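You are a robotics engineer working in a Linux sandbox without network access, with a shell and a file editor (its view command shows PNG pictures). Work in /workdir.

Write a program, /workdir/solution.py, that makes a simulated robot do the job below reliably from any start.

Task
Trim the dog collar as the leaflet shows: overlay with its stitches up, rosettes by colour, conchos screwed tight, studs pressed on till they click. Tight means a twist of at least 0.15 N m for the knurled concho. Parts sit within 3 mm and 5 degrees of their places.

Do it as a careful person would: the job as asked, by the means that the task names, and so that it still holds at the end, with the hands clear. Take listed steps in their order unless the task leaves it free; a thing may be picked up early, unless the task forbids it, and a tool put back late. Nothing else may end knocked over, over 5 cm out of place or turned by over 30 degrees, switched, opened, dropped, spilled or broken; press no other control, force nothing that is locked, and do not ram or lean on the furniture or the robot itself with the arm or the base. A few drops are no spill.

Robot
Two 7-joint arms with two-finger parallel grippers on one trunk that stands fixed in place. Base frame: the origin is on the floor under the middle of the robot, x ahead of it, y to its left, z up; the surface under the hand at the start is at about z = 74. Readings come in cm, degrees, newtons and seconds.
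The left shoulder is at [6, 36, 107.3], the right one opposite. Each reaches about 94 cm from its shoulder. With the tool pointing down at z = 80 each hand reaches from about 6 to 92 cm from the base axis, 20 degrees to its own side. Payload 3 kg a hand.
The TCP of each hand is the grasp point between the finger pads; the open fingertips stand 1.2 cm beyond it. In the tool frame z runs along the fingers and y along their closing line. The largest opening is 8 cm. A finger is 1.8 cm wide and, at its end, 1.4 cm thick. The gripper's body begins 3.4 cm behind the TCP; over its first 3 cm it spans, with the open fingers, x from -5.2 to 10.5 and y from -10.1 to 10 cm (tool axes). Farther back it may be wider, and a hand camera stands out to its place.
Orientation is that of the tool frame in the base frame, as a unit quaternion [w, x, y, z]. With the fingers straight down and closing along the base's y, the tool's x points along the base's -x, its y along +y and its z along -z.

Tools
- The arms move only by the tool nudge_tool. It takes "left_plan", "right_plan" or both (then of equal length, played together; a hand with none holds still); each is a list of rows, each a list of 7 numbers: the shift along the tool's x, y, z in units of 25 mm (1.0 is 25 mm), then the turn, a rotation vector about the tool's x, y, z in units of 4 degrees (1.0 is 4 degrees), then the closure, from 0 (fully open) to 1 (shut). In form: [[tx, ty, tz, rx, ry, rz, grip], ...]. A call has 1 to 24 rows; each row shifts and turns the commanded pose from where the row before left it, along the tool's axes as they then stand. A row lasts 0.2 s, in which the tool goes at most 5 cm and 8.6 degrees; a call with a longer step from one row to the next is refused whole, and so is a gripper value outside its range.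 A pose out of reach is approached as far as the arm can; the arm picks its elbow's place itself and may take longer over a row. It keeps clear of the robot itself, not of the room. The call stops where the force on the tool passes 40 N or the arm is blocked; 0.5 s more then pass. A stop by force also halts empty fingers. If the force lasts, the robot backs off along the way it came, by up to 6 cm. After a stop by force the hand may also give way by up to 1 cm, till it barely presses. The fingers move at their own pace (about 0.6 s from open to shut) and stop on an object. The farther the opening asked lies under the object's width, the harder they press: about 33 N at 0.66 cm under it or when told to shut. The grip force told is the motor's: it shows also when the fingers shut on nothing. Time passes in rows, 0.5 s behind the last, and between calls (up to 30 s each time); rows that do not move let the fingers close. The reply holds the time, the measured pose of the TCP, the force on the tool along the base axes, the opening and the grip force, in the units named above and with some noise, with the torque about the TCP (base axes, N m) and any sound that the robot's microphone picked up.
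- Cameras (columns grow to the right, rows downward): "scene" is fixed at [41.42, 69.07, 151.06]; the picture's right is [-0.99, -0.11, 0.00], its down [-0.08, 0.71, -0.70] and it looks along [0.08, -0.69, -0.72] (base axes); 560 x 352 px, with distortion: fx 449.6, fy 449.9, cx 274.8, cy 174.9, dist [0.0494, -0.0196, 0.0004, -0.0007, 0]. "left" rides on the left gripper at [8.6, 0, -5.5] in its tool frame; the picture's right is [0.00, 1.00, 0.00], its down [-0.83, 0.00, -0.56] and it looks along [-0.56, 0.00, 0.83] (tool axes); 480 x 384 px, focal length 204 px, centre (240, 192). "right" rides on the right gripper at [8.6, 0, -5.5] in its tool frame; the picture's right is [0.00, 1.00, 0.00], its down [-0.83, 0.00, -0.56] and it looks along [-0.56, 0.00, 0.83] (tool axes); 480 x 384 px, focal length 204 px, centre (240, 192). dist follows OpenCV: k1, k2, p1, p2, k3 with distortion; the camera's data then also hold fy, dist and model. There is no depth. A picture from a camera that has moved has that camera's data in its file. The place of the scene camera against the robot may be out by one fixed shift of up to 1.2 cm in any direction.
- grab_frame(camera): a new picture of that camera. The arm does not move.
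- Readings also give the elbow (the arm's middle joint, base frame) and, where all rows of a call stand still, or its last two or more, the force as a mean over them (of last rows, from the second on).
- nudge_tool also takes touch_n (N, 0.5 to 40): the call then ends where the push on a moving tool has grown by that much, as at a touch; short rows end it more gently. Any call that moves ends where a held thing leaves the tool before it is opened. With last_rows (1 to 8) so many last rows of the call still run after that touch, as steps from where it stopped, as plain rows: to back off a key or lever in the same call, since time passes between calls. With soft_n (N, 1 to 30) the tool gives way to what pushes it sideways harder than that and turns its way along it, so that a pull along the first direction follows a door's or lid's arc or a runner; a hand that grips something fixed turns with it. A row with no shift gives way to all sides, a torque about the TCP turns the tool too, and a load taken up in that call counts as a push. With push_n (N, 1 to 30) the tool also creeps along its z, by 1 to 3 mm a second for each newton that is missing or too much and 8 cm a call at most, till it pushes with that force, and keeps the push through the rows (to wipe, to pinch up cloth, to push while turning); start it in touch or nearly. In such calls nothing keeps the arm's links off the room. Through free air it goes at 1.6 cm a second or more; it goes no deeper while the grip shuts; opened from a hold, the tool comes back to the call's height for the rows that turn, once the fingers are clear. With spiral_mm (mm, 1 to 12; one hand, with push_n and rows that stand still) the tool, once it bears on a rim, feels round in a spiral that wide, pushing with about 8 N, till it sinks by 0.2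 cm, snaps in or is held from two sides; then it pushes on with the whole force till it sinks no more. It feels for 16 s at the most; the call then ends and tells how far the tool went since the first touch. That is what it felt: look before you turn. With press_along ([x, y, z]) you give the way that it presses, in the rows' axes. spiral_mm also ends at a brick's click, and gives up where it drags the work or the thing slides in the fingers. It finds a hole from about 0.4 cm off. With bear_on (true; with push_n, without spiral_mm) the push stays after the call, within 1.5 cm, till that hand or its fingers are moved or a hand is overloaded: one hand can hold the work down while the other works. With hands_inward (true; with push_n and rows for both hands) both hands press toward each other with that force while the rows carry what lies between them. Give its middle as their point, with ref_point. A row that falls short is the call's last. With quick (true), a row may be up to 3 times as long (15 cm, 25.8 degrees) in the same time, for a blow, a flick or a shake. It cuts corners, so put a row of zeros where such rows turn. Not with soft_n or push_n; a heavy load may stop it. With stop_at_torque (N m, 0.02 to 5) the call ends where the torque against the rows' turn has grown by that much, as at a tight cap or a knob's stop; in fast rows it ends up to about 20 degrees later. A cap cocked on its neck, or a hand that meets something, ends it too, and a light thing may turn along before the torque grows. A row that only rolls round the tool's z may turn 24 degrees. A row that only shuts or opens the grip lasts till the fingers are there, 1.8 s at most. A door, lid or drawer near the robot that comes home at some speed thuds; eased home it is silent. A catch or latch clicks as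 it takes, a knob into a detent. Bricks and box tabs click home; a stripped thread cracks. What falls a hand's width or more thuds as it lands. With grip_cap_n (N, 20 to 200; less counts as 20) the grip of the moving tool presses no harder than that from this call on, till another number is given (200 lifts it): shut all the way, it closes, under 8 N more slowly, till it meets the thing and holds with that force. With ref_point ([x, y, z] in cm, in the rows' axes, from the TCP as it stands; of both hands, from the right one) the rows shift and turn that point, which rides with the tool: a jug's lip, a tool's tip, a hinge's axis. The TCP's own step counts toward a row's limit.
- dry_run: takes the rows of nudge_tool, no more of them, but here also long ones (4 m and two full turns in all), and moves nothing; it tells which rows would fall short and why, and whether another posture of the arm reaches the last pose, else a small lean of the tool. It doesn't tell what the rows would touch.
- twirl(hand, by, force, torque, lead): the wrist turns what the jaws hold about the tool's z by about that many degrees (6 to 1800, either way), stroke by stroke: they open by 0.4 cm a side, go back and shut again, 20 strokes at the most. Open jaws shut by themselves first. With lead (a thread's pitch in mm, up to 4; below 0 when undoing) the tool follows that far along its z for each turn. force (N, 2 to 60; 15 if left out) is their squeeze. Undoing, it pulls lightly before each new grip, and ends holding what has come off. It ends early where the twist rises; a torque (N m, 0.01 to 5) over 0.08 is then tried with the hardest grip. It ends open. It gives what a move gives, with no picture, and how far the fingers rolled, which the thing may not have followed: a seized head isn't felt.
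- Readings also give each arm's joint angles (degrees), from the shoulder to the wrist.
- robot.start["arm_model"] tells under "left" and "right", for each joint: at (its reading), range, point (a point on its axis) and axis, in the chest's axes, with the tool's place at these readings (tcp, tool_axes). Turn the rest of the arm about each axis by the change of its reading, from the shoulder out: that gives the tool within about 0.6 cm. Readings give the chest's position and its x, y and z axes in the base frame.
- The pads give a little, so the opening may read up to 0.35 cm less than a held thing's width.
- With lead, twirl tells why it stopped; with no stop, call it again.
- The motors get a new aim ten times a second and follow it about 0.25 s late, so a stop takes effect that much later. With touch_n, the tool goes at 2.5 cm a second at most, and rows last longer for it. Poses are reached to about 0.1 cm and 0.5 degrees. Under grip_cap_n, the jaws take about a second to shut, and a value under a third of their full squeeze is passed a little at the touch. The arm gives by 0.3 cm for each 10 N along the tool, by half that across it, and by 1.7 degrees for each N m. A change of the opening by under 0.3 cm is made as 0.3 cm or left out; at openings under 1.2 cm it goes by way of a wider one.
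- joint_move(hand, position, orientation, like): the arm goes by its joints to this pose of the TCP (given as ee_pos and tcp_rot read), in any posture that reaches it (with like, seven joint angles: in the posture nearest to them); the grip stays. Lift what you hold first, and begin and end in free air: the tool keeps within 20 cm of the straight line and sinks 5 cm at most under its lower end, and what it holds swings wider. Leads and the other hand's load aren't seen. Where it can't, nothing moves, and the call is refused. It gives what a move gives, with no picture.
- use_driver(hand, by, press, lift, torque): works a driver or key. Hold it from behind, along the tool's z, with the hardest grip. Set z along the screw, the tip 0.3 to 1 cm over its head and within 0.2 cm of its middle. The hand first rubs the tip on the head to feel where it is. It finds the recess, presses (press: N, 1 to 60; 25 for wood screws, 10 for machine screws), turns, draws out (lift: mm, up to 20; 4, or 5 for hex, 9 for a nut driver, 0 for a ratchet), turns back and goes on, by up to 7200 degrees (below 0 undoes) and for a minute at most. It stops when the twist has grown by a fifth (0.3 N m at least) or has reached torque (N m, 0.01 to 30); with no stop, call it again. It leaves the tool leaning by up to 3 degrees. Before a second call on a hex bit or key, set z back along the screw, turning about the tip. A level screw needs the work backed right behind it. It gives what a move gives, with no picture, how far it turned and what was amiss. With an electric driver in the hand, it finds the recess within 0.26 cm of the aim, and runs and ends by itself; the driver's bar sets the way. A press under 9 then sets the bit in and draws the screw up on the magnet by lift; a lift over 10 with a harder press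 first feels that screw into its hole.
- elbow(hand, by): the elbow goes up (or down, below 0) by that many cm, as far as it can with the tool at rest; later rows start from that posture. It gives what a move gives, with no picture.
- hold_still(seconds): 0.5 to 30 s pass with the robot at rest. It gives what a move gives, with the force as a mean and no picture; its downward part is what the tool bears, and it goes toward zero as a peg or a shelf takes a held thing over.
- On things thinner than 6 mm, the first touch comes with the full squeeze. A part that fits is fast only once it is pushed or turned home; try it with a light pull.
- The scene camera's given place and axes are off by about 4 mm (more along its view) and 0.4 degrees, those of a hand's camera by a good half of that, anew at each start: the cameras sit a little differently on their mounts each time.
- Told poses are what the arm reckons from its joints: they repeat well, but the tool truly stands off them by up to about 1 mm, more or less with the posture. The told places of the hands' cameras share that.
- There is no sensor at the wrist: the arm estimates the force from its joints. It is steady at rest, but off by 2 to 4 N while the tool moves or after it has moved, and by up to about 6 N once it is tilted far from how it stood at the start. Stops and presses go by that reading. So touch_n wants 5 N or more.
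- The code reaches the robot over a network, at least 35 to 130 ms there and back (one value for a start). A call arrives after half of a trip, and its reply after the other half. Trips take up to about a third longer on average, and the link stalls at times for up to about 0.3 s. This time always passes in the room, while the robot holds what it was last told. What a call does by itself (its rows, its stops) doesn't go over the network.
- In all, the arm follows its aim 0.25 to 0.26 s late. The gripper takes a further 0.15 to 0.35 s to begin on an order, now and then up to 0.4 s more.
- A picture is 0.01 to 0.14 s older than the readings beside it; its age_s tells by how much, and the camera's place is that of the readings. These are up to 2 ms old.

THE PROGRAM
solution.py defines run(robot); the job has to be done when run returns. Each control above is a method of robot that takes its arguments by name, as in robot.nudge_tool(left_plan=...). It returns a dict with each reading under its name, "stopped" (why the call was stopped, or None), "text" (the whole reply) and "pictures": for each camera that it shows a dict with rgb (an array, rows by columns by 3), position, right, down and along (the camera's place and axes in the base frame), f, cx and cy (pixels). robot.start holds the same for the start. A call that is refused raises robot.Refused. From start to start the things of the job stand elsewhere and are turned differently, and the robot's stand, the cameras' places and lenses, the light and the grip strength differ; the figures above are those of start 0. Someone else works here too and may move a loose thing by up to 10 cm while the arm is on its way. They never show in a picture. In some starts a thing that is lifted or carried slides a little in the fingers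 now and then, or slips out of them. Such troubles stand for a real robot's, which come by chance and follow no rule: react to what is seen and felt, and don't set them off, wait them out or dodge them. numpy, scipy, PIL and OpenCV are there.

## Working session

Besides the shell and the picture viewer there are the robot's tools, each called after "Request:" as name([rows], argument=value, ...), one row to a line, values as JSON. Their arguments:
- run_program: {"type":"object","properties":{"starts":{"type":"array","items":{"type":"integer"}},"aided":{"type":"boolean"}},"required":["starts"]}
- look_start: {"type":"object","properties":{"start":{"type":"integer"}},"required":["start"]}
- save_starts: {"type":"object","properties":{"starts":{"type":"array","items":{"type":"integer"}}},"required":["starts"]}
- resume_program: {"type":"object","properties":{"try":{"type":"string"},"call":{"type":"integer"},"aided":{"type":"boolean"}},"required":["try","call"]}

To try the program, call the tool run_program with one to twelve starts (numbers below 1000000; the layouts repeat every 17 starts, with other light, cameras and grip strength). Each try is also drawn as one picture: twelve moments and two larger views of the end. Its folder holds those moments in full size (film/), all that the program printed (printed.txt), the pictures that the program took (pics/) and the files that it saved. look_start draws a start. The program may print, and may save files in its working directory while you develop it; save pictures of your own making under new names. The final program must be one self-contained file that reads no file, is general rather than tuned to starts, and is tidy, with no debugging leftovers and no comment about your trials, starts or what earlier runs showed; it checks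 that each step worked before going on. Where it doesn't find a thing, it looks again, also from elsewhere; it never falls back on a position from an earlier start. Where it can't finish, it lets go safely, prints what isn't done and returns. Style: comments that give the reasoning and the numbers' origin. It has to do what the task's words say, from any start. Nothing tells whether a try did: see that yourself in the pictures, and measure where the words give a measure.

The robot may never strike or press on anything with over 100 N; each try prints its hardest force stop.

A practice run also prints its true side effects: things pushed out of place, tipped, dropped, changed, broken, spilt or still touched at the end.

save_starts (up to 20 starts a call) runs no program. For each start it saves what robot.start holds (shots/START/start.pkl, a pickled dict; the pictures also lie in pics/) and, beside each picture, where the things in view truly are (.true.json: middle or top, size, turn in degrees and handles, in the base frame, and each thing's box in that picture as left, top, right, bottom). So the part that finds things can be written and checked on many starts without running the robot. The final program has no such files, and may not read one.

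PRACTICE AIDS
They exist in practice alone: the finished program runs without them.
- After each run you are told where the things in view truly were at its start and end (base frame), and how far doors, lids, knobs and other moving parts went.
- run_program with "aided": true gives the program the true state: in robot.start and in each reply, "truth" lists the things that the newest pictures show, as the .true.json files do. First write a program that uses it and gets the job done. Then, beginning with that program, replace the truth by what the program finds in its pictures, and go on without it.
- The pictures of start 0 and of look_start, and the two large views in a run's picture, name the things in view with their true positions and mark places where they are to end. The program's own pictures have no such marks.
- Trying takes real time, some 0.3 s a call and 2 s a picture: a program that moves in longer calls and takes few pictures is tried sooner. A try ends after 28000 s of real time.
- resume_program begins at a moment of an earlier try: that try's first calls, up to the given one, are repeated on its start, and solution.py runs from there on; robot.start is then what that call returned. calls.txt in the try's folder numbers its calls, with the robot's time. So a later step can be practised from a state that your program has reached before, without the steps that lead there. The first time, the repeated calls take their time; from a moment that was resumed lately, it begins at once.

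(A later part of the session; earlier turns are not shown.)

```bash
cd /workdir && cat src/70_job.py dev_log.py dev_tail.py
```

```text
# ---------------------------------------------------------------- the job
# A part as the fingers hold it: its centre and axis in the tool frame.
Held = namedtuple("Held", "kind centre axis")
# Where to look for parts from: the TCP in the collar's frame and its height over the board.
LOOKOUTS = {"left": (-12, 16, 18), "right": (-12, -13, 18), "far": (3, 0, 25),
            "far left": (2, 22, 18), "far right": (2, -22, 18), "near": (-14, 2, 24),
            "left end": (-12, 28, 20), "right end": (-12, -28, 20)}


class Job:
    def __init__(self, robot):
        self.robot = robot
        self.arms = [Arm(robot, "left"), Arm(robot, "right")]
        self.arm = None             # the one at work; the other waits aside
        self.loose = []             # parts seen lying about
        self.mounted = {}           # post: the obstacle that stands there now
        self.colours = None
        self.done = []

    # ------------------------------------------------------------ getting ready
    def use(self, arm):
        for other in self.arms:
            if other is not arm and self.arm in (None, other):
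                other.park()
        self.arm = arm
        return arm

    def nearest_arm(self, *points):
        """The arm at work, unless the other reaches these points with clearly more ease."""
        return min(self.arms, key=lambda a: max(70, *(a.stretch(p) for p in points)) - 2 * (a is self.arm))

    def prepare(self):
        arm = self.use(self.arms[0])
        for place in ((48, 0, 102), (42, 8, 106), (56, -6, 106)):
            collar = find_jig(arm.look_from(place, 0))
            if collar is not None:
                break
        else:
            raise Stuck("the collar's jig isn't to be seen")
        for arm in self.arms:
            arm.bench = Bench(collar)
        for arm, lookouts in zip(self.arms, (("far", "left"), ("right",))):
            self.use(arm)
            for name in lookouts:
                self.survey(name)
            self.attempt(self.calibrate, arm)
            if not self.colours:
                self.read_colours()

    def calibrate(self, arm):
        """Touch the board for its height, then see the collar from all round."""
        spot = self.free_spots(arm.bench.at(-8, 0))[0]
        arm.travel(aim(spot + TRAVEL * UP, -90 * arm.side))
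        arm.shut()
        arm.move(aim(spot + (FINGERTIP + 0.8) * UP, -90 * arm.side), step=2)
        if not arm.feel(raised(arm.tool, -1.8)):
            raise Trouble("the board wasn't felt where it was seen")
        collar = raised(arm.bench.collar, arm.tool[2, 3] - FINGERTIP - arm.bench.top)
        bench, yaw = Bench(collar), heading(collar[:3, 0])
        # Turning shows where the camera sits on the hand; two heights show which way it looks.
        views = [arm.look_from(bench.at(0, 0, TRAVEL), yaw - 90 * arm.side)]
        arm.open(8)
        views += [arm.look_from(bench.at(0, y * arm.side, height), yaw + swing * arm.side) for y, height, swing in
                  ((2, 8.5, 0), (2, 8.5, -45), (2, 8.5, -90), (2, 8.5, -135), (2, 8.5, -180), (6, TRAVEL, -90))]
        result = calibrate(views, collar)
        if result is None:
            raise Trouble(f"the {arm.name} camera's views of the collar don't agree")
        arm.correction, arm.bench = result[0], Bench(result[1])
        arm.middle += finger_middle(views[0])

    def read_colours(self):
        """Read the leaflet behind the board; its colours have to be those of a symmetric or full set."""
        arm = self.arm
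        for x, y, pitch in ((0, 0, -25), (2, 8, -20), (2, -8, -20), (-4, 0, -30)):
            arm.travel(aim(arm.bench.at(x, y, 24), 0, pitch))
            colours = read_leaflet(arm.look(), arm.bench)
            lying = [part.kind for part in self.loose if KINDS[part.kind].shape is ROSETTE]
            if colours and (sorted(colours) == sorted(lying) or colours == self.colours):
                self.colours = colours
                return
            self.colours = colours
        raise Stuck("the leaflet can't be read")

    # ------------------------------------------------------------ knowing what lies where
    def survey(self, lookout):
        x, y, height = LOOKOUTS[lookout]
        place = self.arms[0].bench.at(x, y, height)
        arm = self.use(self.nearest_arm(place))
        arm.travel(raised(arm.tool, 0))
        arm.open(8)
        self.note(arm.look_from(place, 0))

    def note(self, view, on_jig=False):
        """Take over what this view shows, in place of what was thought to lie in it."""
        bench = self.arm.bench
        seen = []
        for part in sorted(spot(view, bench), key=lambda p: -p.likeness * KINDS[p.kind].shape.radius):
            radius = KINDS[part.kind].shape.radius
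            fixed = bench.within(part.centre, (-RAIL_X[1], RAIL_X[1]), (-30, 29.5), 0.9) and not on_jig
            taken = [o.place for o in self.mounted.values()] + [p.centre for p in seen]
            if (part.likeness > 0.5 and not fixed and bench.within(part.centre, (-30, BOARD_X[1]), BOARD_Y)
                    and all(np.linalg.norm((part.centre - place)[:2]) > radius + 0.6 for place in taken)):
                seen.append(part)
        self.loose = seen + [old for old in self.loose
                             if all(np.linalg.norm((old.centre - new.centre)[:2]) > 1.5 for new in seen)]

    def forget(self, place):
        self.loose = [part for part in self.loose if np.linalg.norm((part.centre - place)[:2]) > 1.5]

    def obstacles(self, beside=None):
        """Everything on the board, but for the part at this place."""
        bench = self.arm.bench
        things = [Obstacle(p.centre, KINDS[p.kind].shape.radius + 0.2, p.centre[2] + 1.0) for p in self.loose
                  if beside is None or np.linalg.norm((p.centre - beside)[:2]) > 1.5]
        return things + [self.mounted.get(post, Obstacle(self.post(post), 0.3, bench.top + COLLAR_THICK + TALL_POST))
                         for post in range(-5, 6)]

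    def post(self, number, height=0.0, collar=None):
        return apply(self.arm.bench.collar if collar is None else collar, (0, number * POST_PITCH, height))

    def free_spots(self, near):
        """Places on the board's open near half, well away from its edges and from all parts."""
        spots = np.array([self.arm.bench.at(x, y) for x, y in grid(np.arange(-14.5, -7, 1.5), span(30, 1.5))])
        room = np.min([np.linalg.norm((spots - o.place)[:, :2], axis=1) - o.radius for o in self.obstacles()], axis=0)
        stretch = np.array([self.arm.stretch(spot) for spot in spots])
        cost = np.linalg.norm((spots - near)[:, :2], axis=1) + 20 * np.maximum(5 - room, 0) + 20 * np.maximum(stretch - 72, 0)
        return spots[np.argsort(cost)]

    def choose(self, kind, target):
        """The part of this kind to take next: an easy one first, and looking about if none is known."""
        order = sorted(LOOKOUTS, key=lambda name: ("far" in name) != (KINDS[kind].shape is ROSETTE))
        if kind == "stud":
            order.insert(0, order.pop(order.index("right")))
        for lookout in [None] + order:
            if lookout:
                self.survey(lookout)
            parts = [part for part in self.loose if part.kind == kind]
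            if parts:
                bench = self.arm.bench
                return min(parts, key=lambda p: np.linalg.norm(p.centre - target) + 30 * (p.likeness < 0.6)
                           + 40 * (not bench.within(p.centre, BOARD_X, BOARD_Y)))
        raise Stuck(f"no {kind} is to be found")

    # ------------------------------------------------------------ picking up and putting down
    def inspect(self, loose):
        """Look at the part from above and from the side; its pose, and the two views."""
        arm, shape = self.arm, KINDS[loose.kind].shape
        self.forget(loose.centre)
        likely = grips(arm, shape, Found(np.append(loose.centre[:2], arm.bench.ground(loose.centre) + 1), UP, 0), self.obstacles())
        yaw = arm.yaw_of(likely[0].tool) if likely else 0
        above = aim(np.append(loose.centre[:2], arm.bench.top + TRAVEL), yaw)
        beside = min((apply(above, (-5, y, 0)) for y in (-5.5, 5.5)), key=lambda p: abs(arm.stretch(p) - 50))
        views = [arm.look_from(place, yaw) for place in (apply(above, (-CAMERA_OUT, 0, 0)), beside)]
        part = locate(shape, views, loose.centre, arm.bench.ground)
        if (min(likeness(shape, view, part) for view in views) < 0.35 or likeness(shape, views[0], part) < 0.5
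                or kind_of(views[0], shape, part.centre, arm.bench.white(views[0])) != loose.kind):
            raise Trouble(f"no {loose.kind} lies where one was seen")
        return self.settled(shape, part), views

    def settled(self, shape, part):
        """The part as it has to lie: flat if nearly so, and on the ground if close to it."""
        axis = -part.axis if shape is ROSETTE and part.axis[2] < 0 else part.axis
        if abs(axis[2]) > np.cos(np.radians(LEVEL)):
            axis = UP * np.sign(axis[2])
            resting = self.arm.bench.ground(part.centre, 0) + shape.height / 2
            if abs(part.centre[2] - resting) < 0.3:
                return Found(np.append(part.centre[:2], resting), axis, part.score)
        return Found(part.centre, axis, part.score)

    def pick(self, loose):
        arm, shape = self.arm, KINDS[loose.kind].shape
        part, views = self.inspect(loose)
        grip = next((g for g in grips(arm, shape, part, self.obstacles())[:12] if arm.can_reach(g.tool)), None)
        if grip is None:
            self.loose.append(Loose(loose.kind, part.centre, 0))
            raise Trouble(f"the fingers find no room at the {loose.kind}")
        # A last look from right above the grip, as things may be moved while the arm is on its way.
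        arm.travel(raised(grip.tool, 3.6))
        arm.open(grip.opening)
        last = arm.look()
        better = self.settled(shape, refine(shape, views + [last], part, turning=abs(part.axis[2]) < 1))
        if likeness(shape, last, better) < 0.35:
            raise Trouble(f"the {loose.kind} is gone from its place")
        tool = pose(grip.tool[:3, 3] + better.centre - part.centre, grip.tool[:3, :3])
        arm.move(raised(tool, 2.2), step=2)
        if arm.feel(raised(tool, 0.6), step=0.3) or (arm.feel(tool, step=0.2) and arm.tool[2, 3] > tool[2, 3] + 0.2):
            raise Trouble(f"the fingers met something at the {loose.kind}")
        width = arm.shut()
        if not -0.45 < width - 2 * shape.radius < 0.2:          # the pads give by up to 0.35
            raise Trouble(f"the fingers didn't get the {loose.kind} by its wall")
        arm.held_width = width
        to_tool = np.linalg.inv(arm.tool)
        # Closing centres the part between the fingers and squares it to them.
        held = Held(loose.kind, apply(to_tool, better.centre) * (1, 0, 1), unit(to_tool[:3, :3] @ better.axis * (1, 0, 1)))
        arm.move(raised(arm.tool, 1.5), step=0.8)
        return held

    def put_down(self, held, near):
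        """Set the part on a free spot of the board, turned as far towards upright as the hand can lean.

        The hand always leans away from the robot, where the wrist has room to bend.
        """
        arm, shape = self.arm, KINDS[held.kind].shape
        lean = np.degrees(np.arctan2(held.axis[0], -held.axis[2]))       # its tilt, were the hand upright
        lean += 360 * (lean < -140)
        now = np.degrees(np.arcsin(arm.tool[2, 0]))
        way, limit = (1, LEAN_UP) if lean > 0 else (-1, LEAN_DOWN)
        yaw = arm.yaw_of(arm.tool) if abs(lean) < LEVEL else heading(arm.bench.collar[:3, 0]) - 180 * arm.side * (way < 0)
        outline, obstacles = hand_points(2 * shape.radius + 0.8), self.obstacles()
        for most, spot in product(range(limit, -1, -4), self.free_spots(near)[:60]):
            tilt = abs(lean - now)
            tool = aim(spot, yaw, now + way * turn_to_rest(tilt, most - way * now))
            axis = tool[:3, :3] @ held.axis
            tool[:3, 3] += shape.underside(axis) * UP - tool[:3, :3] @ held.centre
            tool = raised(tool, max(spot[2] - apply(tool, outline)[:, 2].min(), 0))     # a finger may land first
            body = apply(tool, outline[outline[:, 2] < -3])
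            if headroom(body, arm.bench, obstacles, 0.8) > 0.05 and arm.can_reach(tool):
                break
        else:
            raise Stuck(f"there is no free spot for the {held.kind}")
        arm.travel(raised(tool, 1.0))
        arm.feel(raised(tool, -0.6))
        arm.open(2 * shape.radius + 0.7)
        self.loose.append(Loose(held.kind, apply(arm.tool, held.centre), 2.0))
        arm.play(arm.still(3))
        arm.move(raised(arm.tool, 2.0), step=0.6)

    def fetch(self, kind, post):
        """An upright part of this kind, in the hand of an arm that reaches the post."""
        for _ in range(6):
            loose = self.choose(kind, self.post(post))
            arm = self.use(self.nearest_arm(loose.centre, self.post(post)))
            if arm.stretch(loose.centre) > REACH:
                arm = self.use(self.nearest_arm(loose.centre))
            held = self.pick(loose)
            upright = angle_between(held.axis, -UP) < 3
            if upright and arm.stretch(self.post(post)) <= REACH:
                return held
            self.put_down(held, arm.bench.at(-12, 0) if upright else loose.centre)
        raise Trouble(f"the {kind} won't stand upright")

    # ------------------------------------------------------------ mounting
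    def lower_onto(self, post, held, sink):
        """Bring the held part down on the post, so that the post's tip is this deep in it."""
        arm, shape = self.arm, KINDS[held.kind].shape
        tip = (SHORT_POST if post % 2 else TALL_POST) + shape.height / 2

        def over(collar):
            tool = aim(self.post(post, tip, collar), heading(collar[:3, 0]) - 90 * arm.side)
            return tool @ pose(-held.centre)

        arm.travel(raised(over(arm.bench.collar), 2.0))
        view = arm.look()
        self.check_held(view, held)
        collar = track_collar(view, arm.bench.collar)
        if collar is None:
            raise Trouble("the collar's stitches aren't where they were")
        first_touch = over(collar)
        arm.close_in(first_touch, 0.3)
        arm.feel(raised(first_touch, -sink - 0.15))
        if first_touch[2, 3] - arm.tool[2, 3] < sink - 0.13:
            arm.play(arm.still(3), push_n=8, spiral_mm=4)
        if first_touch[2, 3] - arm.tool[2, 3] < sink - 0.13:
            raise Trouble(f"the {held.kind} doesn't go on its post")
        return collar

    def check_held(self, view, held):
        shape, tool = KINDS[held.kind].shape, view.tool
        shifts = grid(span(0.8, 0.02), span(0.2, 0.02), [0]) @ tool[:3, :3].T
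        seen = best_shift(shape, [view], apply(tool, held.centre), tool[:3, :3] @ held.axis, shifts, 0.7)
        self.slid = apply(np.linalg.inv(tool), seen.centre) - held.centre, likeness(shape, view, seen)

    def let_go(self, post, held, collar, seat):
        """Open, rise, and see that the part sits on the post with its underside at this height."""
        arm, shape = self.arm, KINDS[held.kind].shape
        arm.open(2 * shape.radius + 0.9)
        arm.move(raised(arm.tool, 3.2), step=1.5)
        view, centre = arm.look(), self.post(post, seat + shape.height / 2, collar)
        seen = best_shift(shape, [view], centre, UP, grid(span(0.6, 0.03), span(0.6, 0.03), [0]), 0.7)
        self.sat = seen.centre - centre, likeness(shape, view, seen)
        if np.linalg.norm(seen.centre - centre) > 0.3 or likeness(shape, view, seen) < 0.3:
            raise Trouble(f"the {held.kind} isn't on its post")
        self.mounted[post] = Obstacle(centre, shape.radius, centre[2] + shape.height / 2)

    def mount_overlay(self):
        bench = self.arm.bench
        for x, y in ((4, 0), (0, 6), (0, -6), (-8, 0)):
            self.arm.open(8)
            strap = find_overlay(self.arm.look_from(bench.at(x, y, 25), 0), bench)
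            if strap is not None:
                break
        else:
            raise Stuck("the overlay isn't to be seen")
        arm = self.use(self.nearest_arm(strap[:3, 3], bench.at(0, 0)))
        bench = arm.bench
        # The collar is measured from the very pose at which the overlay will be, so the arm's errors cancel.
        hover = aim(bench.at(0, 0, TRAVEL), heading(bench.collar[:3, 0]) - 90 * arm.side)
        arm.travel(hover)
        collar = track_collar(arm.look(), bench.collar)
        if collar is None:
            raise Trouble("the collar's stitches aren't where they were")
        # The leaflet leans over the board's far edge, within the gripper's half width of the overlay.
        # So the hand stays back, opened wide, and its far finger draws the overlay along the rests.
        back = np.clip(bench.local(strap[:3, 3])[0] - 11.5, 0, 1.5)
        arm.open(OVERLAY_SIZE[0] + 1.0 + 2 * back)

        def grip_on(frame):
            return aim(apply(frame, (-back, 0, FINGERTIP - OVERLAY_SIZE[2] - 0.15)), heading(frame[:3, 0]) - 90 * arm.side)

        for height in (5, 4):
            arm.travel(raised(grip_on(strap), height))
            view = arm.look()
            strap = track_overlay(view, strap)
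            if strap is None:
                raise Trouble("the overlay is gone from its place")
        if not len(stitch_marks(view, strap, OVERLAY_SEAMS)[0]):
            raise Stuck("the overlay lies with its stitches down")
        grip = grip_on(strap)
        grip[2, 3] = max(grip[2, 3], bench.top + FINGERTIP + 0.06)
        arm.move(raised(grip, 1.6), step=2)
        arm.feel(raised(grip, 0.6), step=0.3)
        if arm.feel(grip, step=0.2) and arm.tool[2, 3] > grip[2, 3] + 0.25:
            raise Trouble("the fingers met something at the overlay")
        arm.open(OVERLAY_SIZE[0] + 0.5)
        width = arm.shut()
        if abs(width - OVERLAY_SIZE[0]) > 0.4:
            raise Trouble("the fingers didn't get the overlay")
        arm.held_width = width
        held = np.linalg.inv(arm.tool) @ strap @ pose((-back, 0, 0))
        arm.move(raised(arm.tool, 1.5), step=0.8)
        arm.travel(hover)
        strap = track_overlay(arm.look(), arm.tool @ held)
        if strap is None:
            raise Trouble("the overlay's holes aren't to be seen")
        seat = raised(collar, OVERLAY_SIZE[2]) @ np.linalg.inv(strap) @ arm.tool
        arm.close_in(seat, TALL_POST + 0.3)
        arm.feel(seat)
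        if arm.tool[2, 3] > seat[2, 3] + 0.5:
            raise Trouble("the overlay doesn't go over the posts")
        arm.open(OVERLAY_SIZE[0] + 0.9)
        arm.move(raised(arm.tool, 4.5), step=1.5)
        view = arm.look()
        band = apply(collar, grid([-0.7, 0.7], np.arange(-17, 17.1, 0.5), [OVERLAY_SIZE[2]]))
        if is_orange(logs_of(view.sample(view.rgb, band), bench.white(view)))[view.shows(band)].mean() < 0.8:
            raise Trouble("the overlay isn't on the collar")

    def mount_rosette(self, post, kind):
        held = self.fetch(kind, post)
        collar = self.lower_onto(post, held, TALL_POST - OVERLAY_SIZE[2] - 0.1)
        self.let_go(post, held, collar, OVERLAY_SIZE[2])

    def mount_concho(self, post):
        held = self.fetch("concho", post)
        collar = self.lower_onto(post, held, 0.3)
        arm = self.arm
        arm.held_width = None
        for _ in range(5):
            arm.reply = self.robot.twirl(hand=arm.name, by=720, force=15, torque=0.2, lead=0.7)
            if "rose to the torque" in arm.reply["text"]:
                break
        else:
            raise Trouble("the concho doesn't come tight")
        self.let_go(post, held, collar, OVERLAY_SIZE[2] + ROSETTE.height)

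    def mount_stud(self, post):
        held = self.fetch("stud", post)
        collar = self.lower_onto(post, held, 0.4)
        arm = self.arm
        for _ in range(5):
            arm.play([[0, 0, 0.1, 0, 0, 0, 1.0]])
            if "snap" in (arm.reply.get("heard") or ""):
                break
        else:
            raise Trouble("the stud doesn't click")
        self.let_go(post, held, collar, OVERLAY_SIZE[2])

    def attempt(self, step, *arguments):
        for _ in range(8):
            try:
                return step(*arguments)
            except Trouble as trouble:
                reason = trouble
                print(f"Once more: {trouble}.")
                self.recover()
        raise Stuck(reason)

    def recover(self):
        arm = self.arm
        if arm.held_width:
            raise Stuck("holding")
        arm.open(max(arm.reading("grip_width"), 3.5))
        arm.travel(raised(arm.tool, 2))

    def work(self):
        self.prepare()
        self.attempt(self.mount_overlay)
        for post, kind in zip(TALL_POSTS, self.colours):
            self.attempt(self.mount_rosette, post, kind)
        for post in TALL_POSTS:
            self.attempt(self.mount_concho, post)
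        for post in SHORT_POSTS:
            self.attempt(self.mount_stud, post)
        self.arm.park()


# ======== dev only ========
import sys, time
np.set_printoptions(precision=2, suppress=True, linewidth=200)
def devlog():
    sys.stdout = open("log.txt", "w", buffering=1)
def tell(arm, tag):
    L = arm.reply
    extra = [l for l in L['text'].split('\n') if not l.split(':')[0] in L and not l.startswith(('left_', 'right_', 'chest', 'truth'))]
    print('t%.0f' % L['t'], arm.name[0], tag, arm.reading('ee_pos'), 'F', arm.reading('force'), 'w', arm.reading('grip_width'), arm.reading('grasp_force'), 'stop', L['stopped'], L.get('heard', ''), extra or '')
def _wrap(cls, name, after=None):
    f = getattr(cls, name)
    def g(self, *a, **k):
        r = f(self, *a, **k)
        after(self, r, a, k)
        return r
    setattr(cls, name, g)
TRUTH = {}
def _near(p, word=''):
    c = [t for t in TRUTH.get('last', []) if word in t['name']]
    if not c: return ''
    t = min(c, key=lambda t: np.linalg.norm(np.array(t['centre']) - p)); return f"TRUE {t['name'][:8]} d={np.array(t['centre']) - p} tilt {t['tilt']} yaw {t['yaw']}"
class Spy:
    def __init__(s, r): s.r = r; s.start = r.start; s.Refused = r.Refused; s.n = 0
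    def __getattr__(s, k):
        def f(**kw):
            s.n += 1; rep = getattr(s.r, k)(**kw)
            if k == 'grab_frame':
                TRUTH['last'] = rep.get('truth', []); TRUTH['pic'] = s.n
            if k == 'twirl' or rep.get('heard') or 'spiral_mm' in kw or (rep.get('stopped') and 'as much as was asked' not in rep['stopped']):
                h = kw.get('hand') or ('left' if 'left_plan' in kw else 'right')
                extra = [l for l in rep['text'].split('\n') if not l.startswith(('left', 'right', 'chest', 'truth', 't:'))]
                print(f"   #{s.n} {k} t{rep['t']:.0f}", rep[h + '_ee_pos'], 'F', rep[h + '_force'], 'w', rep[h + '_grip_width'], extra)
            return rep
        return f
def _p(job, *a): print(f"#{job.robot.n} t{job.arm.reply['t']:.0f} {time.strftime('%M:%S')} {job.arm.name[0]}", *a)
_wrap(Job, 'calibrate', lambda j, r, a, k: _p(j, 'cal', a[0].correction, 'mid %.2f' % a[0].middle, a[0].bench.collar[:3, 3], 'yaw %.2f' % heading(a[0].bench.collar[:3, 0])))
_wrap(Job, 'read_colours', lambda j, r, a, k: _p(j, 'colours', j.colours))
_wrap(Job, 'note', lambda j, r, a, k: _p(j, 'loose', [(p.kind[:3], *j.arm.bench.local(p.centre)[:2].round().astype(int).tolist(), round(float(p.likeness), 1)) for p in j.loose]))
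_wrap(Job, 'inspect', lambda j, r, a, k: _p(j, 'inspect', a[0].kind, r[0].centre, 'tilt %.0f hd %.0f' % (angle_between(r[0].axis, UP), heading(r[0].axis)), np.array([likeness(KINDS[a[0].kind].shape, v, r[0]) for v in r[1]]), _near(r[0].centre)))
_wrap(Job, 'pick', lambda j, r, a, k: _p(j, 'pick', r.centre, r.axis, 'yaw %.0f' % j.arm.yaw_of(j.arm.tool), 'w', j.arm.held_width, j.arm.reading('grasp_force')))
_wrap(Job, 'put_down', lambda j, r, a, k: _p(j, 'put_down', j.loose[-1].centre, 'pitch %.0f' % np.degrees(np.arcsin(j.arm.tool[2, 0]))))
_wrap(Job, 'check_held', lambda j, r, a, k: _p(j, 'held', j.slid[0], '%.2f' % j.slid[1], _near(apply(j.arm.tool, a[1].centre))))
_wrap(Job, 'lower_onto', lambda j, r, a, k: _p(j, 'onto', a[0], 'base-post', apply(j.arm.tool, a[1].centre) - j.post(a[0], KINDS[a[1].kind].shape.height / 2, r), 'collar moved', j.arm.bench.local(r[:3, 3]), 'F', j.arm.reading('force')))
_wrap(Job, 'let_go', lambda j, r, a, k: _p(j, 'sat', j.sat[0], '%.2f' % j.sat[1], _near(j.mounted[a[0]].place)))
_wrap(Job, 'mount_overlay', lambda j, r, a, k: _p(j, 'overlay', _near(j.post(0, 0.15), 'overlay')))
def run(robot):
    import traceback
    devlog()
    job = Job(Spy(robot))
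    try: job.work(); print('ALL DONE')
    except Exception: print(traceback.format_exc())
    print(job.arm.reply['t'], file=sys.__stdout__)
```

Request:
run_program(starts=[13,0,2,5], aided=true)

```text
start 13: the program ran to its end; ended at 328 s after 275 calls; force stops 0; side effects: none; picture: runs/012_start13/film.png
truly, at the start (base frame, cm): overlay strap middle [69.7, 1.5, 76.3], turned -90.0 degrees; teal leather rosette middle [64.0, 23.5, 76.4], turned -90.0 degrees; red leather rosette middle [64.0, -12.5, 76.4], turned -90.0 degrees; cream leather rosette middle [64.0, -20.5, 76.4], turned -90.0 degrees; red leather rosette middle [64.0, 15.5, 76.4], turned -90.0 degrees; teal leather rosette middle [64.0, 7.5, 76.4], turned -90.0 degrees; knurled concho middle [46.9, 32.2, 76.1], turned -41.0 degrees; knurled concho middle [50.8, 17.3, 76.1], turned -94.0 degrees; knurled concho middle [48.4, 9.9, 76.1], turned 89.0 degrees; knurled concho middle [42.1, 18.1, 76.1], turned 112.0 degrees; knurled concho middle [42.4, 11.0, 76.1], turned -160.0 degrees; brass stud middle [46.2, -9.6, 76.0], turned -24.0 degrees; brass stud middle [52.3, -13.4, 76.0], turned -46.0 degrees; brass stud middle [50.0, -16.5, 76.0], turned 90.0 degrees; brass stud middle [41.6, -5.9, 76.0], turned -114.0 degrees; brass stud middle [40.6, -13.2, 76.0], turned 167.0 degrees
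truly, at the end (base frame, cm): overlay strap middle [57.1, 1.4, 76.0], turned -90.0 degrees; teal leather rosette middle [64.0, 23.5, 76.4], turned -90.0 degrees; red leather rosette middle [64.0, -12.5, 76.4], turned -90.0 degrees; cream leather rosette middle [64.0, -20.5, 76.4], turned -90.0 degrees; red leather rosette middle [57.0, 7.8, 76.4], turned -134.0 degrees; teal leather rosette middle [57.1, 14.2, 76.4], turned -117.0 degrees; knurled concho middle [46.9, 32.2, 76.1], turned -41.0 degrees; knurled concho middle [50.8, 17.3, 76.1], turned -94.0 degrees; knurled concho middle [48.4, 9.9, 76.1], turned 89.0 degrees; knurled concho middle [42.1, 18.1, 76.1], turned 112.0 degrees; knurled concho middle [42.4, 11.0, 76.1], turned -160.0 degrees; brass stud middle [46.2, -9.6, 76.0], turned -24.0 degrees; brass stud middle [52.3, -13.4, 76.0], turned -46.0 degrees; brass stud middle [50.0, -16.5, 76.0], turned 90.0 degrees; brass stud middle [41.6, -5.9, 76.0], turned -114.0 degrees; brass stud middle [40.6, -13.2, 76.0], turned 167.0 degrees
328.1

start 0: the program ran to its end; ended at 345 s after 284 calls; force stops 0; side effects: none; picture: runs/012_start0/film.png
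truly, at the start (base frame, cm): overlay strap middle [69.7, 1.5, 76.3], turned -90.0 degrees; teal leather rosette middle [64.0, 23.5, 76.4], turned -90.0 degrees; red leather rosette middle [64.0, -12.5, 76.4], turned -90.0 degrees; cream leather rosette middle [64.0, -20.5, 76.4], turned -90.0 degrees; red leather rosette middle [64.0, 15.5, 76.4], turned -90.0 degrees; teal leather rosette middle [64.0, 7.5, 76.4], turned -90.0 degrees; knurled concho middle [46.6, 29.5, 76.1], turned 13.0 degrees; knurled concho middle [48.8, 21.5, 76.1], turned -82.0 degrees; knurled concho middle [47.8, 12.7, 76.1], turned 148.0 degrees; knurled concho middle [36.1, 18.4, 74.7], turned 6.0 degrees; knurled concho middle [37.4, 7.2, 75.2], turned -47.0 degrees; brass stud middle [46.7, -3.8, 76.0], turned -57.0 degrees; brass stud middle [50.0, -11.5, 76.0], turned 90.0 degrees; brass stud middle [50.0, -16.5, 76.0], turned 90.0 degrees; brass stud middle [39.3, -5.4, 76.0], turned 14.0 degrees; brass stud middle [43.9, -13.1, 76.0], turned 75.0 degrees
truly, at the end (base frame, cm): overlay strap middle [57.1, 1.5, 76.0], turned -90.0 degrees; teal leather rosette middle [64.0, 23.5, 76.4], turned -90.0 degrees; red leather rosette middle [64.0, -12.5, 76.4], turned -90.0 degrees; cream leather rosette middle [64.0, -20.5, 76.4], turned -90.0 degrees; red leather rosette middle [57.1, 7.8, 76.4], turned -135.0 degrees; teal leather rosette middle [57.0, 14.2, 76.4], turned -135.0 degrees; knurled concho middle [46.6, 29.5, 76.1], turned 13.0 degrees; knurled concho middle [48.8, 21.5, 76.1], turned -82.0 degrees; knurled concho middle [47.8, 12.7, 76.1], turned 148.0 degrees; knurled concho middle [36.1, 18.4, 74.7], turned 6.0 degrees; brass stud middle [46.7, -3.8, 76.0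], turned -57.0 degrees; brass stud middle [50.0, -11.5, 76.0], turned 90.0 degrees; brass stud middle [50.0, -16.5, 76.0], turned 90.0 degrees; brass stud middle [39.3, -5.4, 76.0], turned 14.0 degrees; brass stud middle [43.9, -13.1, 76.0], turned 75.0 degrees; brass stud middle [38.9, -16.8, 76.0], turned 91.0 degrees
344.7

start 2: the program ran to its end; ended at 92 s after 65 calls; force stops 0; side effects: none; picture: runs/012_start2/film.png
truly, at the start (base frame, cm): overlay strap middle [74.7, -8.5, 76.3], turned -90.0 degrees; teal leather rosette middle [69.0, 13.5, 76.4], turned -90.0 degrees; red leather rosette middle [69.0, -22.5, 76.4], turned -90.0 degrees; cream leather rosette middle [69.0, -30.5, 76.4], turned -90.0 degrees; red leather rosette middle [69.0, 5.5, 76.4], turned -90.0 degrees; teal leather rosette middle [69.0, -2.5, 76.4], turned -90.0 degrees; knurled concho middle [53.9, 17.1, 76.1], turned -40.0 degrees; knurled concho middle [55.1, 11.0, 76.1], turned -128.0 degrees; knurled concho middle [55.1, -2.5, 76.1], turned -40.0 degrees; knurled concho middle [43.7, 10.9, 76.1], turned -104.0 degrees; knurled concho middle [48.8, -4.1, 76.1], turned 65.0 degrees; brass stud middle [57.4, -17.8, 76.0], turned 8.0 degrees; brass stud middle [51.6, -21.5, 76.0], turned 67.0 degrees; brass stud middle [56.7, -27.1, 76.0], turned -159.0 degrees; brass stud middle [44.2, -19.7, 76.0], turned 92.0 degrees; brass stud middle [40.7, -24.6, 74.6], turned -65.0 degrees
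truly, at the end (base frame, cm): overlay strap middle [74.7, -8.5, 76.3], turned -90.0 degrees; teal leather rosette middle [69.0, 13.5, 76.4], turned -90.0 degrees; red leather rosette middle [69.0, -22.5, 76.4], turned -90.0 degrees; cream leather rosette middle [69.0, -30.5, 76.4], turned -90.0 degrees; red leather rosette middle [69.0, 5.5, 76.4], turned -90.0 degrees; teal leather rosette middle [69.0, -2.5, 76.4], turned -90.0 degrees; knurled concho middle [53.9, 17.1, 76.1], turned -40.0 degrees; knurled concho middle [55.1, 11.0, 76.1], turned -128.0 degrees; knurled concho middle [55.1, -2.5, 76.1], turned -40.0 degrees; knurled concho middle [43.7, 10.9, 76.1], turned -104.0 degrees; knurled concho middle [48.8, -4.1, 76.1], turned 65.0 degrees; brass stud middle [57.4, -17.8, 76.0], turned 8.0 degrees; brass stud middle [51.6, -21.5, 76.0], turned 67.0 degrees; brass stud middle [56.7, -27.1, 76.0], turned -159.0 degrees; brass stud middle [44.2, -19.7, 76.0], turned 92.0 degrees; brass stud middle [40.7, -24.6, 74.6], turned -65.0 degrees
91.7

start 5: the program ran to its end; ended at 124 s after 108 calls; force stops 0; side effects: collar overlay is still touched; picture: runs/012_start5/film.png
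truly, at the start (base frame, cm): overlay strap middle [64.7, 1.5, 76.3], turned -90.0 degrees; teal leather rosette middle [59.0, 23.5, 76.4], turned -90.0 degrees; red leather rosette middle [59.0, -12.5, 76.4], turned -90.0 degrees; cream leather rosette middle [59.0, -20.5, 76.4], turned -90.0 degrees; red leather rosette middle [59.0, 15.5, 76.4], turned -90.0 degrees; teal leather rosette middle [59.0, 7.5, 76.4], turned -90.0 degrees; knurled concho middle [45.7, 31.0, 76.1], turned -113.0 degrees; knurled concho middle [41.5, 16.6, 76.1], turned 86.0 degrees; knurled concho middle [46.3, 11.5, 76.1], turned 54.0 degrees; knurled concho middle [32.5, 17.9, 75.2], turned 81.0 degrees; knurled concho middle [34.9, 12.1, 76.1], turned 78.0 degrees; brass stud middle [45.0, -6.5, 76.0], turned 90.0 degrees; brass stud middle [43.4, -11.3, 76.0], turned 9.0 degrees; brass stud middle [45.0, -16.5, 76.0], turned 90.0 degrees; dog collar middle [52.0, 0.9, 76.3], turned -90.0 degrees; collar board middle [50.5, 1.5, 75.3], turned -90.0 degrees
truly, at the end (base frame, cm): overlay strap middle [52.0, 1.6, 77.3], turned -90.0 degrees; teal leather rosette middle [59.0, 23.5, 76.4], turned -90.0 degrees; red leather rosette middle [59.0, -12.5, 76.4], turned -90.0 degrees; cream leather rosette middle [59.0, -20.5, 76.4], turned -90.0 degrees; red leather rosette middle [59.0, 15.5, 76.4], turned -90.0 degrees; teal leather rosette middle [59.0, 7.5, 76.4], turned -90.0 degrees; knurled concho middle [45.7, 31.0, 76.1], turned -113.0 degrees; knurled concho middle [41.5, 16.6, 76.1], turned 86.0 degrees; knurled concho middle [46.3, 11.5, 76.1], turned 54.0 degrees; knurled concho middle [32.5, 17.9, 75.2], turned 81.0 degrees; knurled concho middle [34.9, 12.1,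 76.1], turned 78.0 degrees; brass stud middle [45.0, -6.5, 76.0], turned 90.0 degrees; dog collar middle [52.0, 0.9, 76.3], turned -90.0 degrees; collar board middle [50.5, 1.5, 75.3], turned -90.0 degrees; collar leaflet middle [81.6, -1.3, 87.3], turned -90.0 degrees; yellow duster middle [66.2, 55.9, 76.3], its own corners [[77.1, 58.5, 74.2], [67.7, 56.9, 74.0], [58.5, 46.8, 74.1], [68.2, 58.8, 80.2]], 20% lying open
124.0
```

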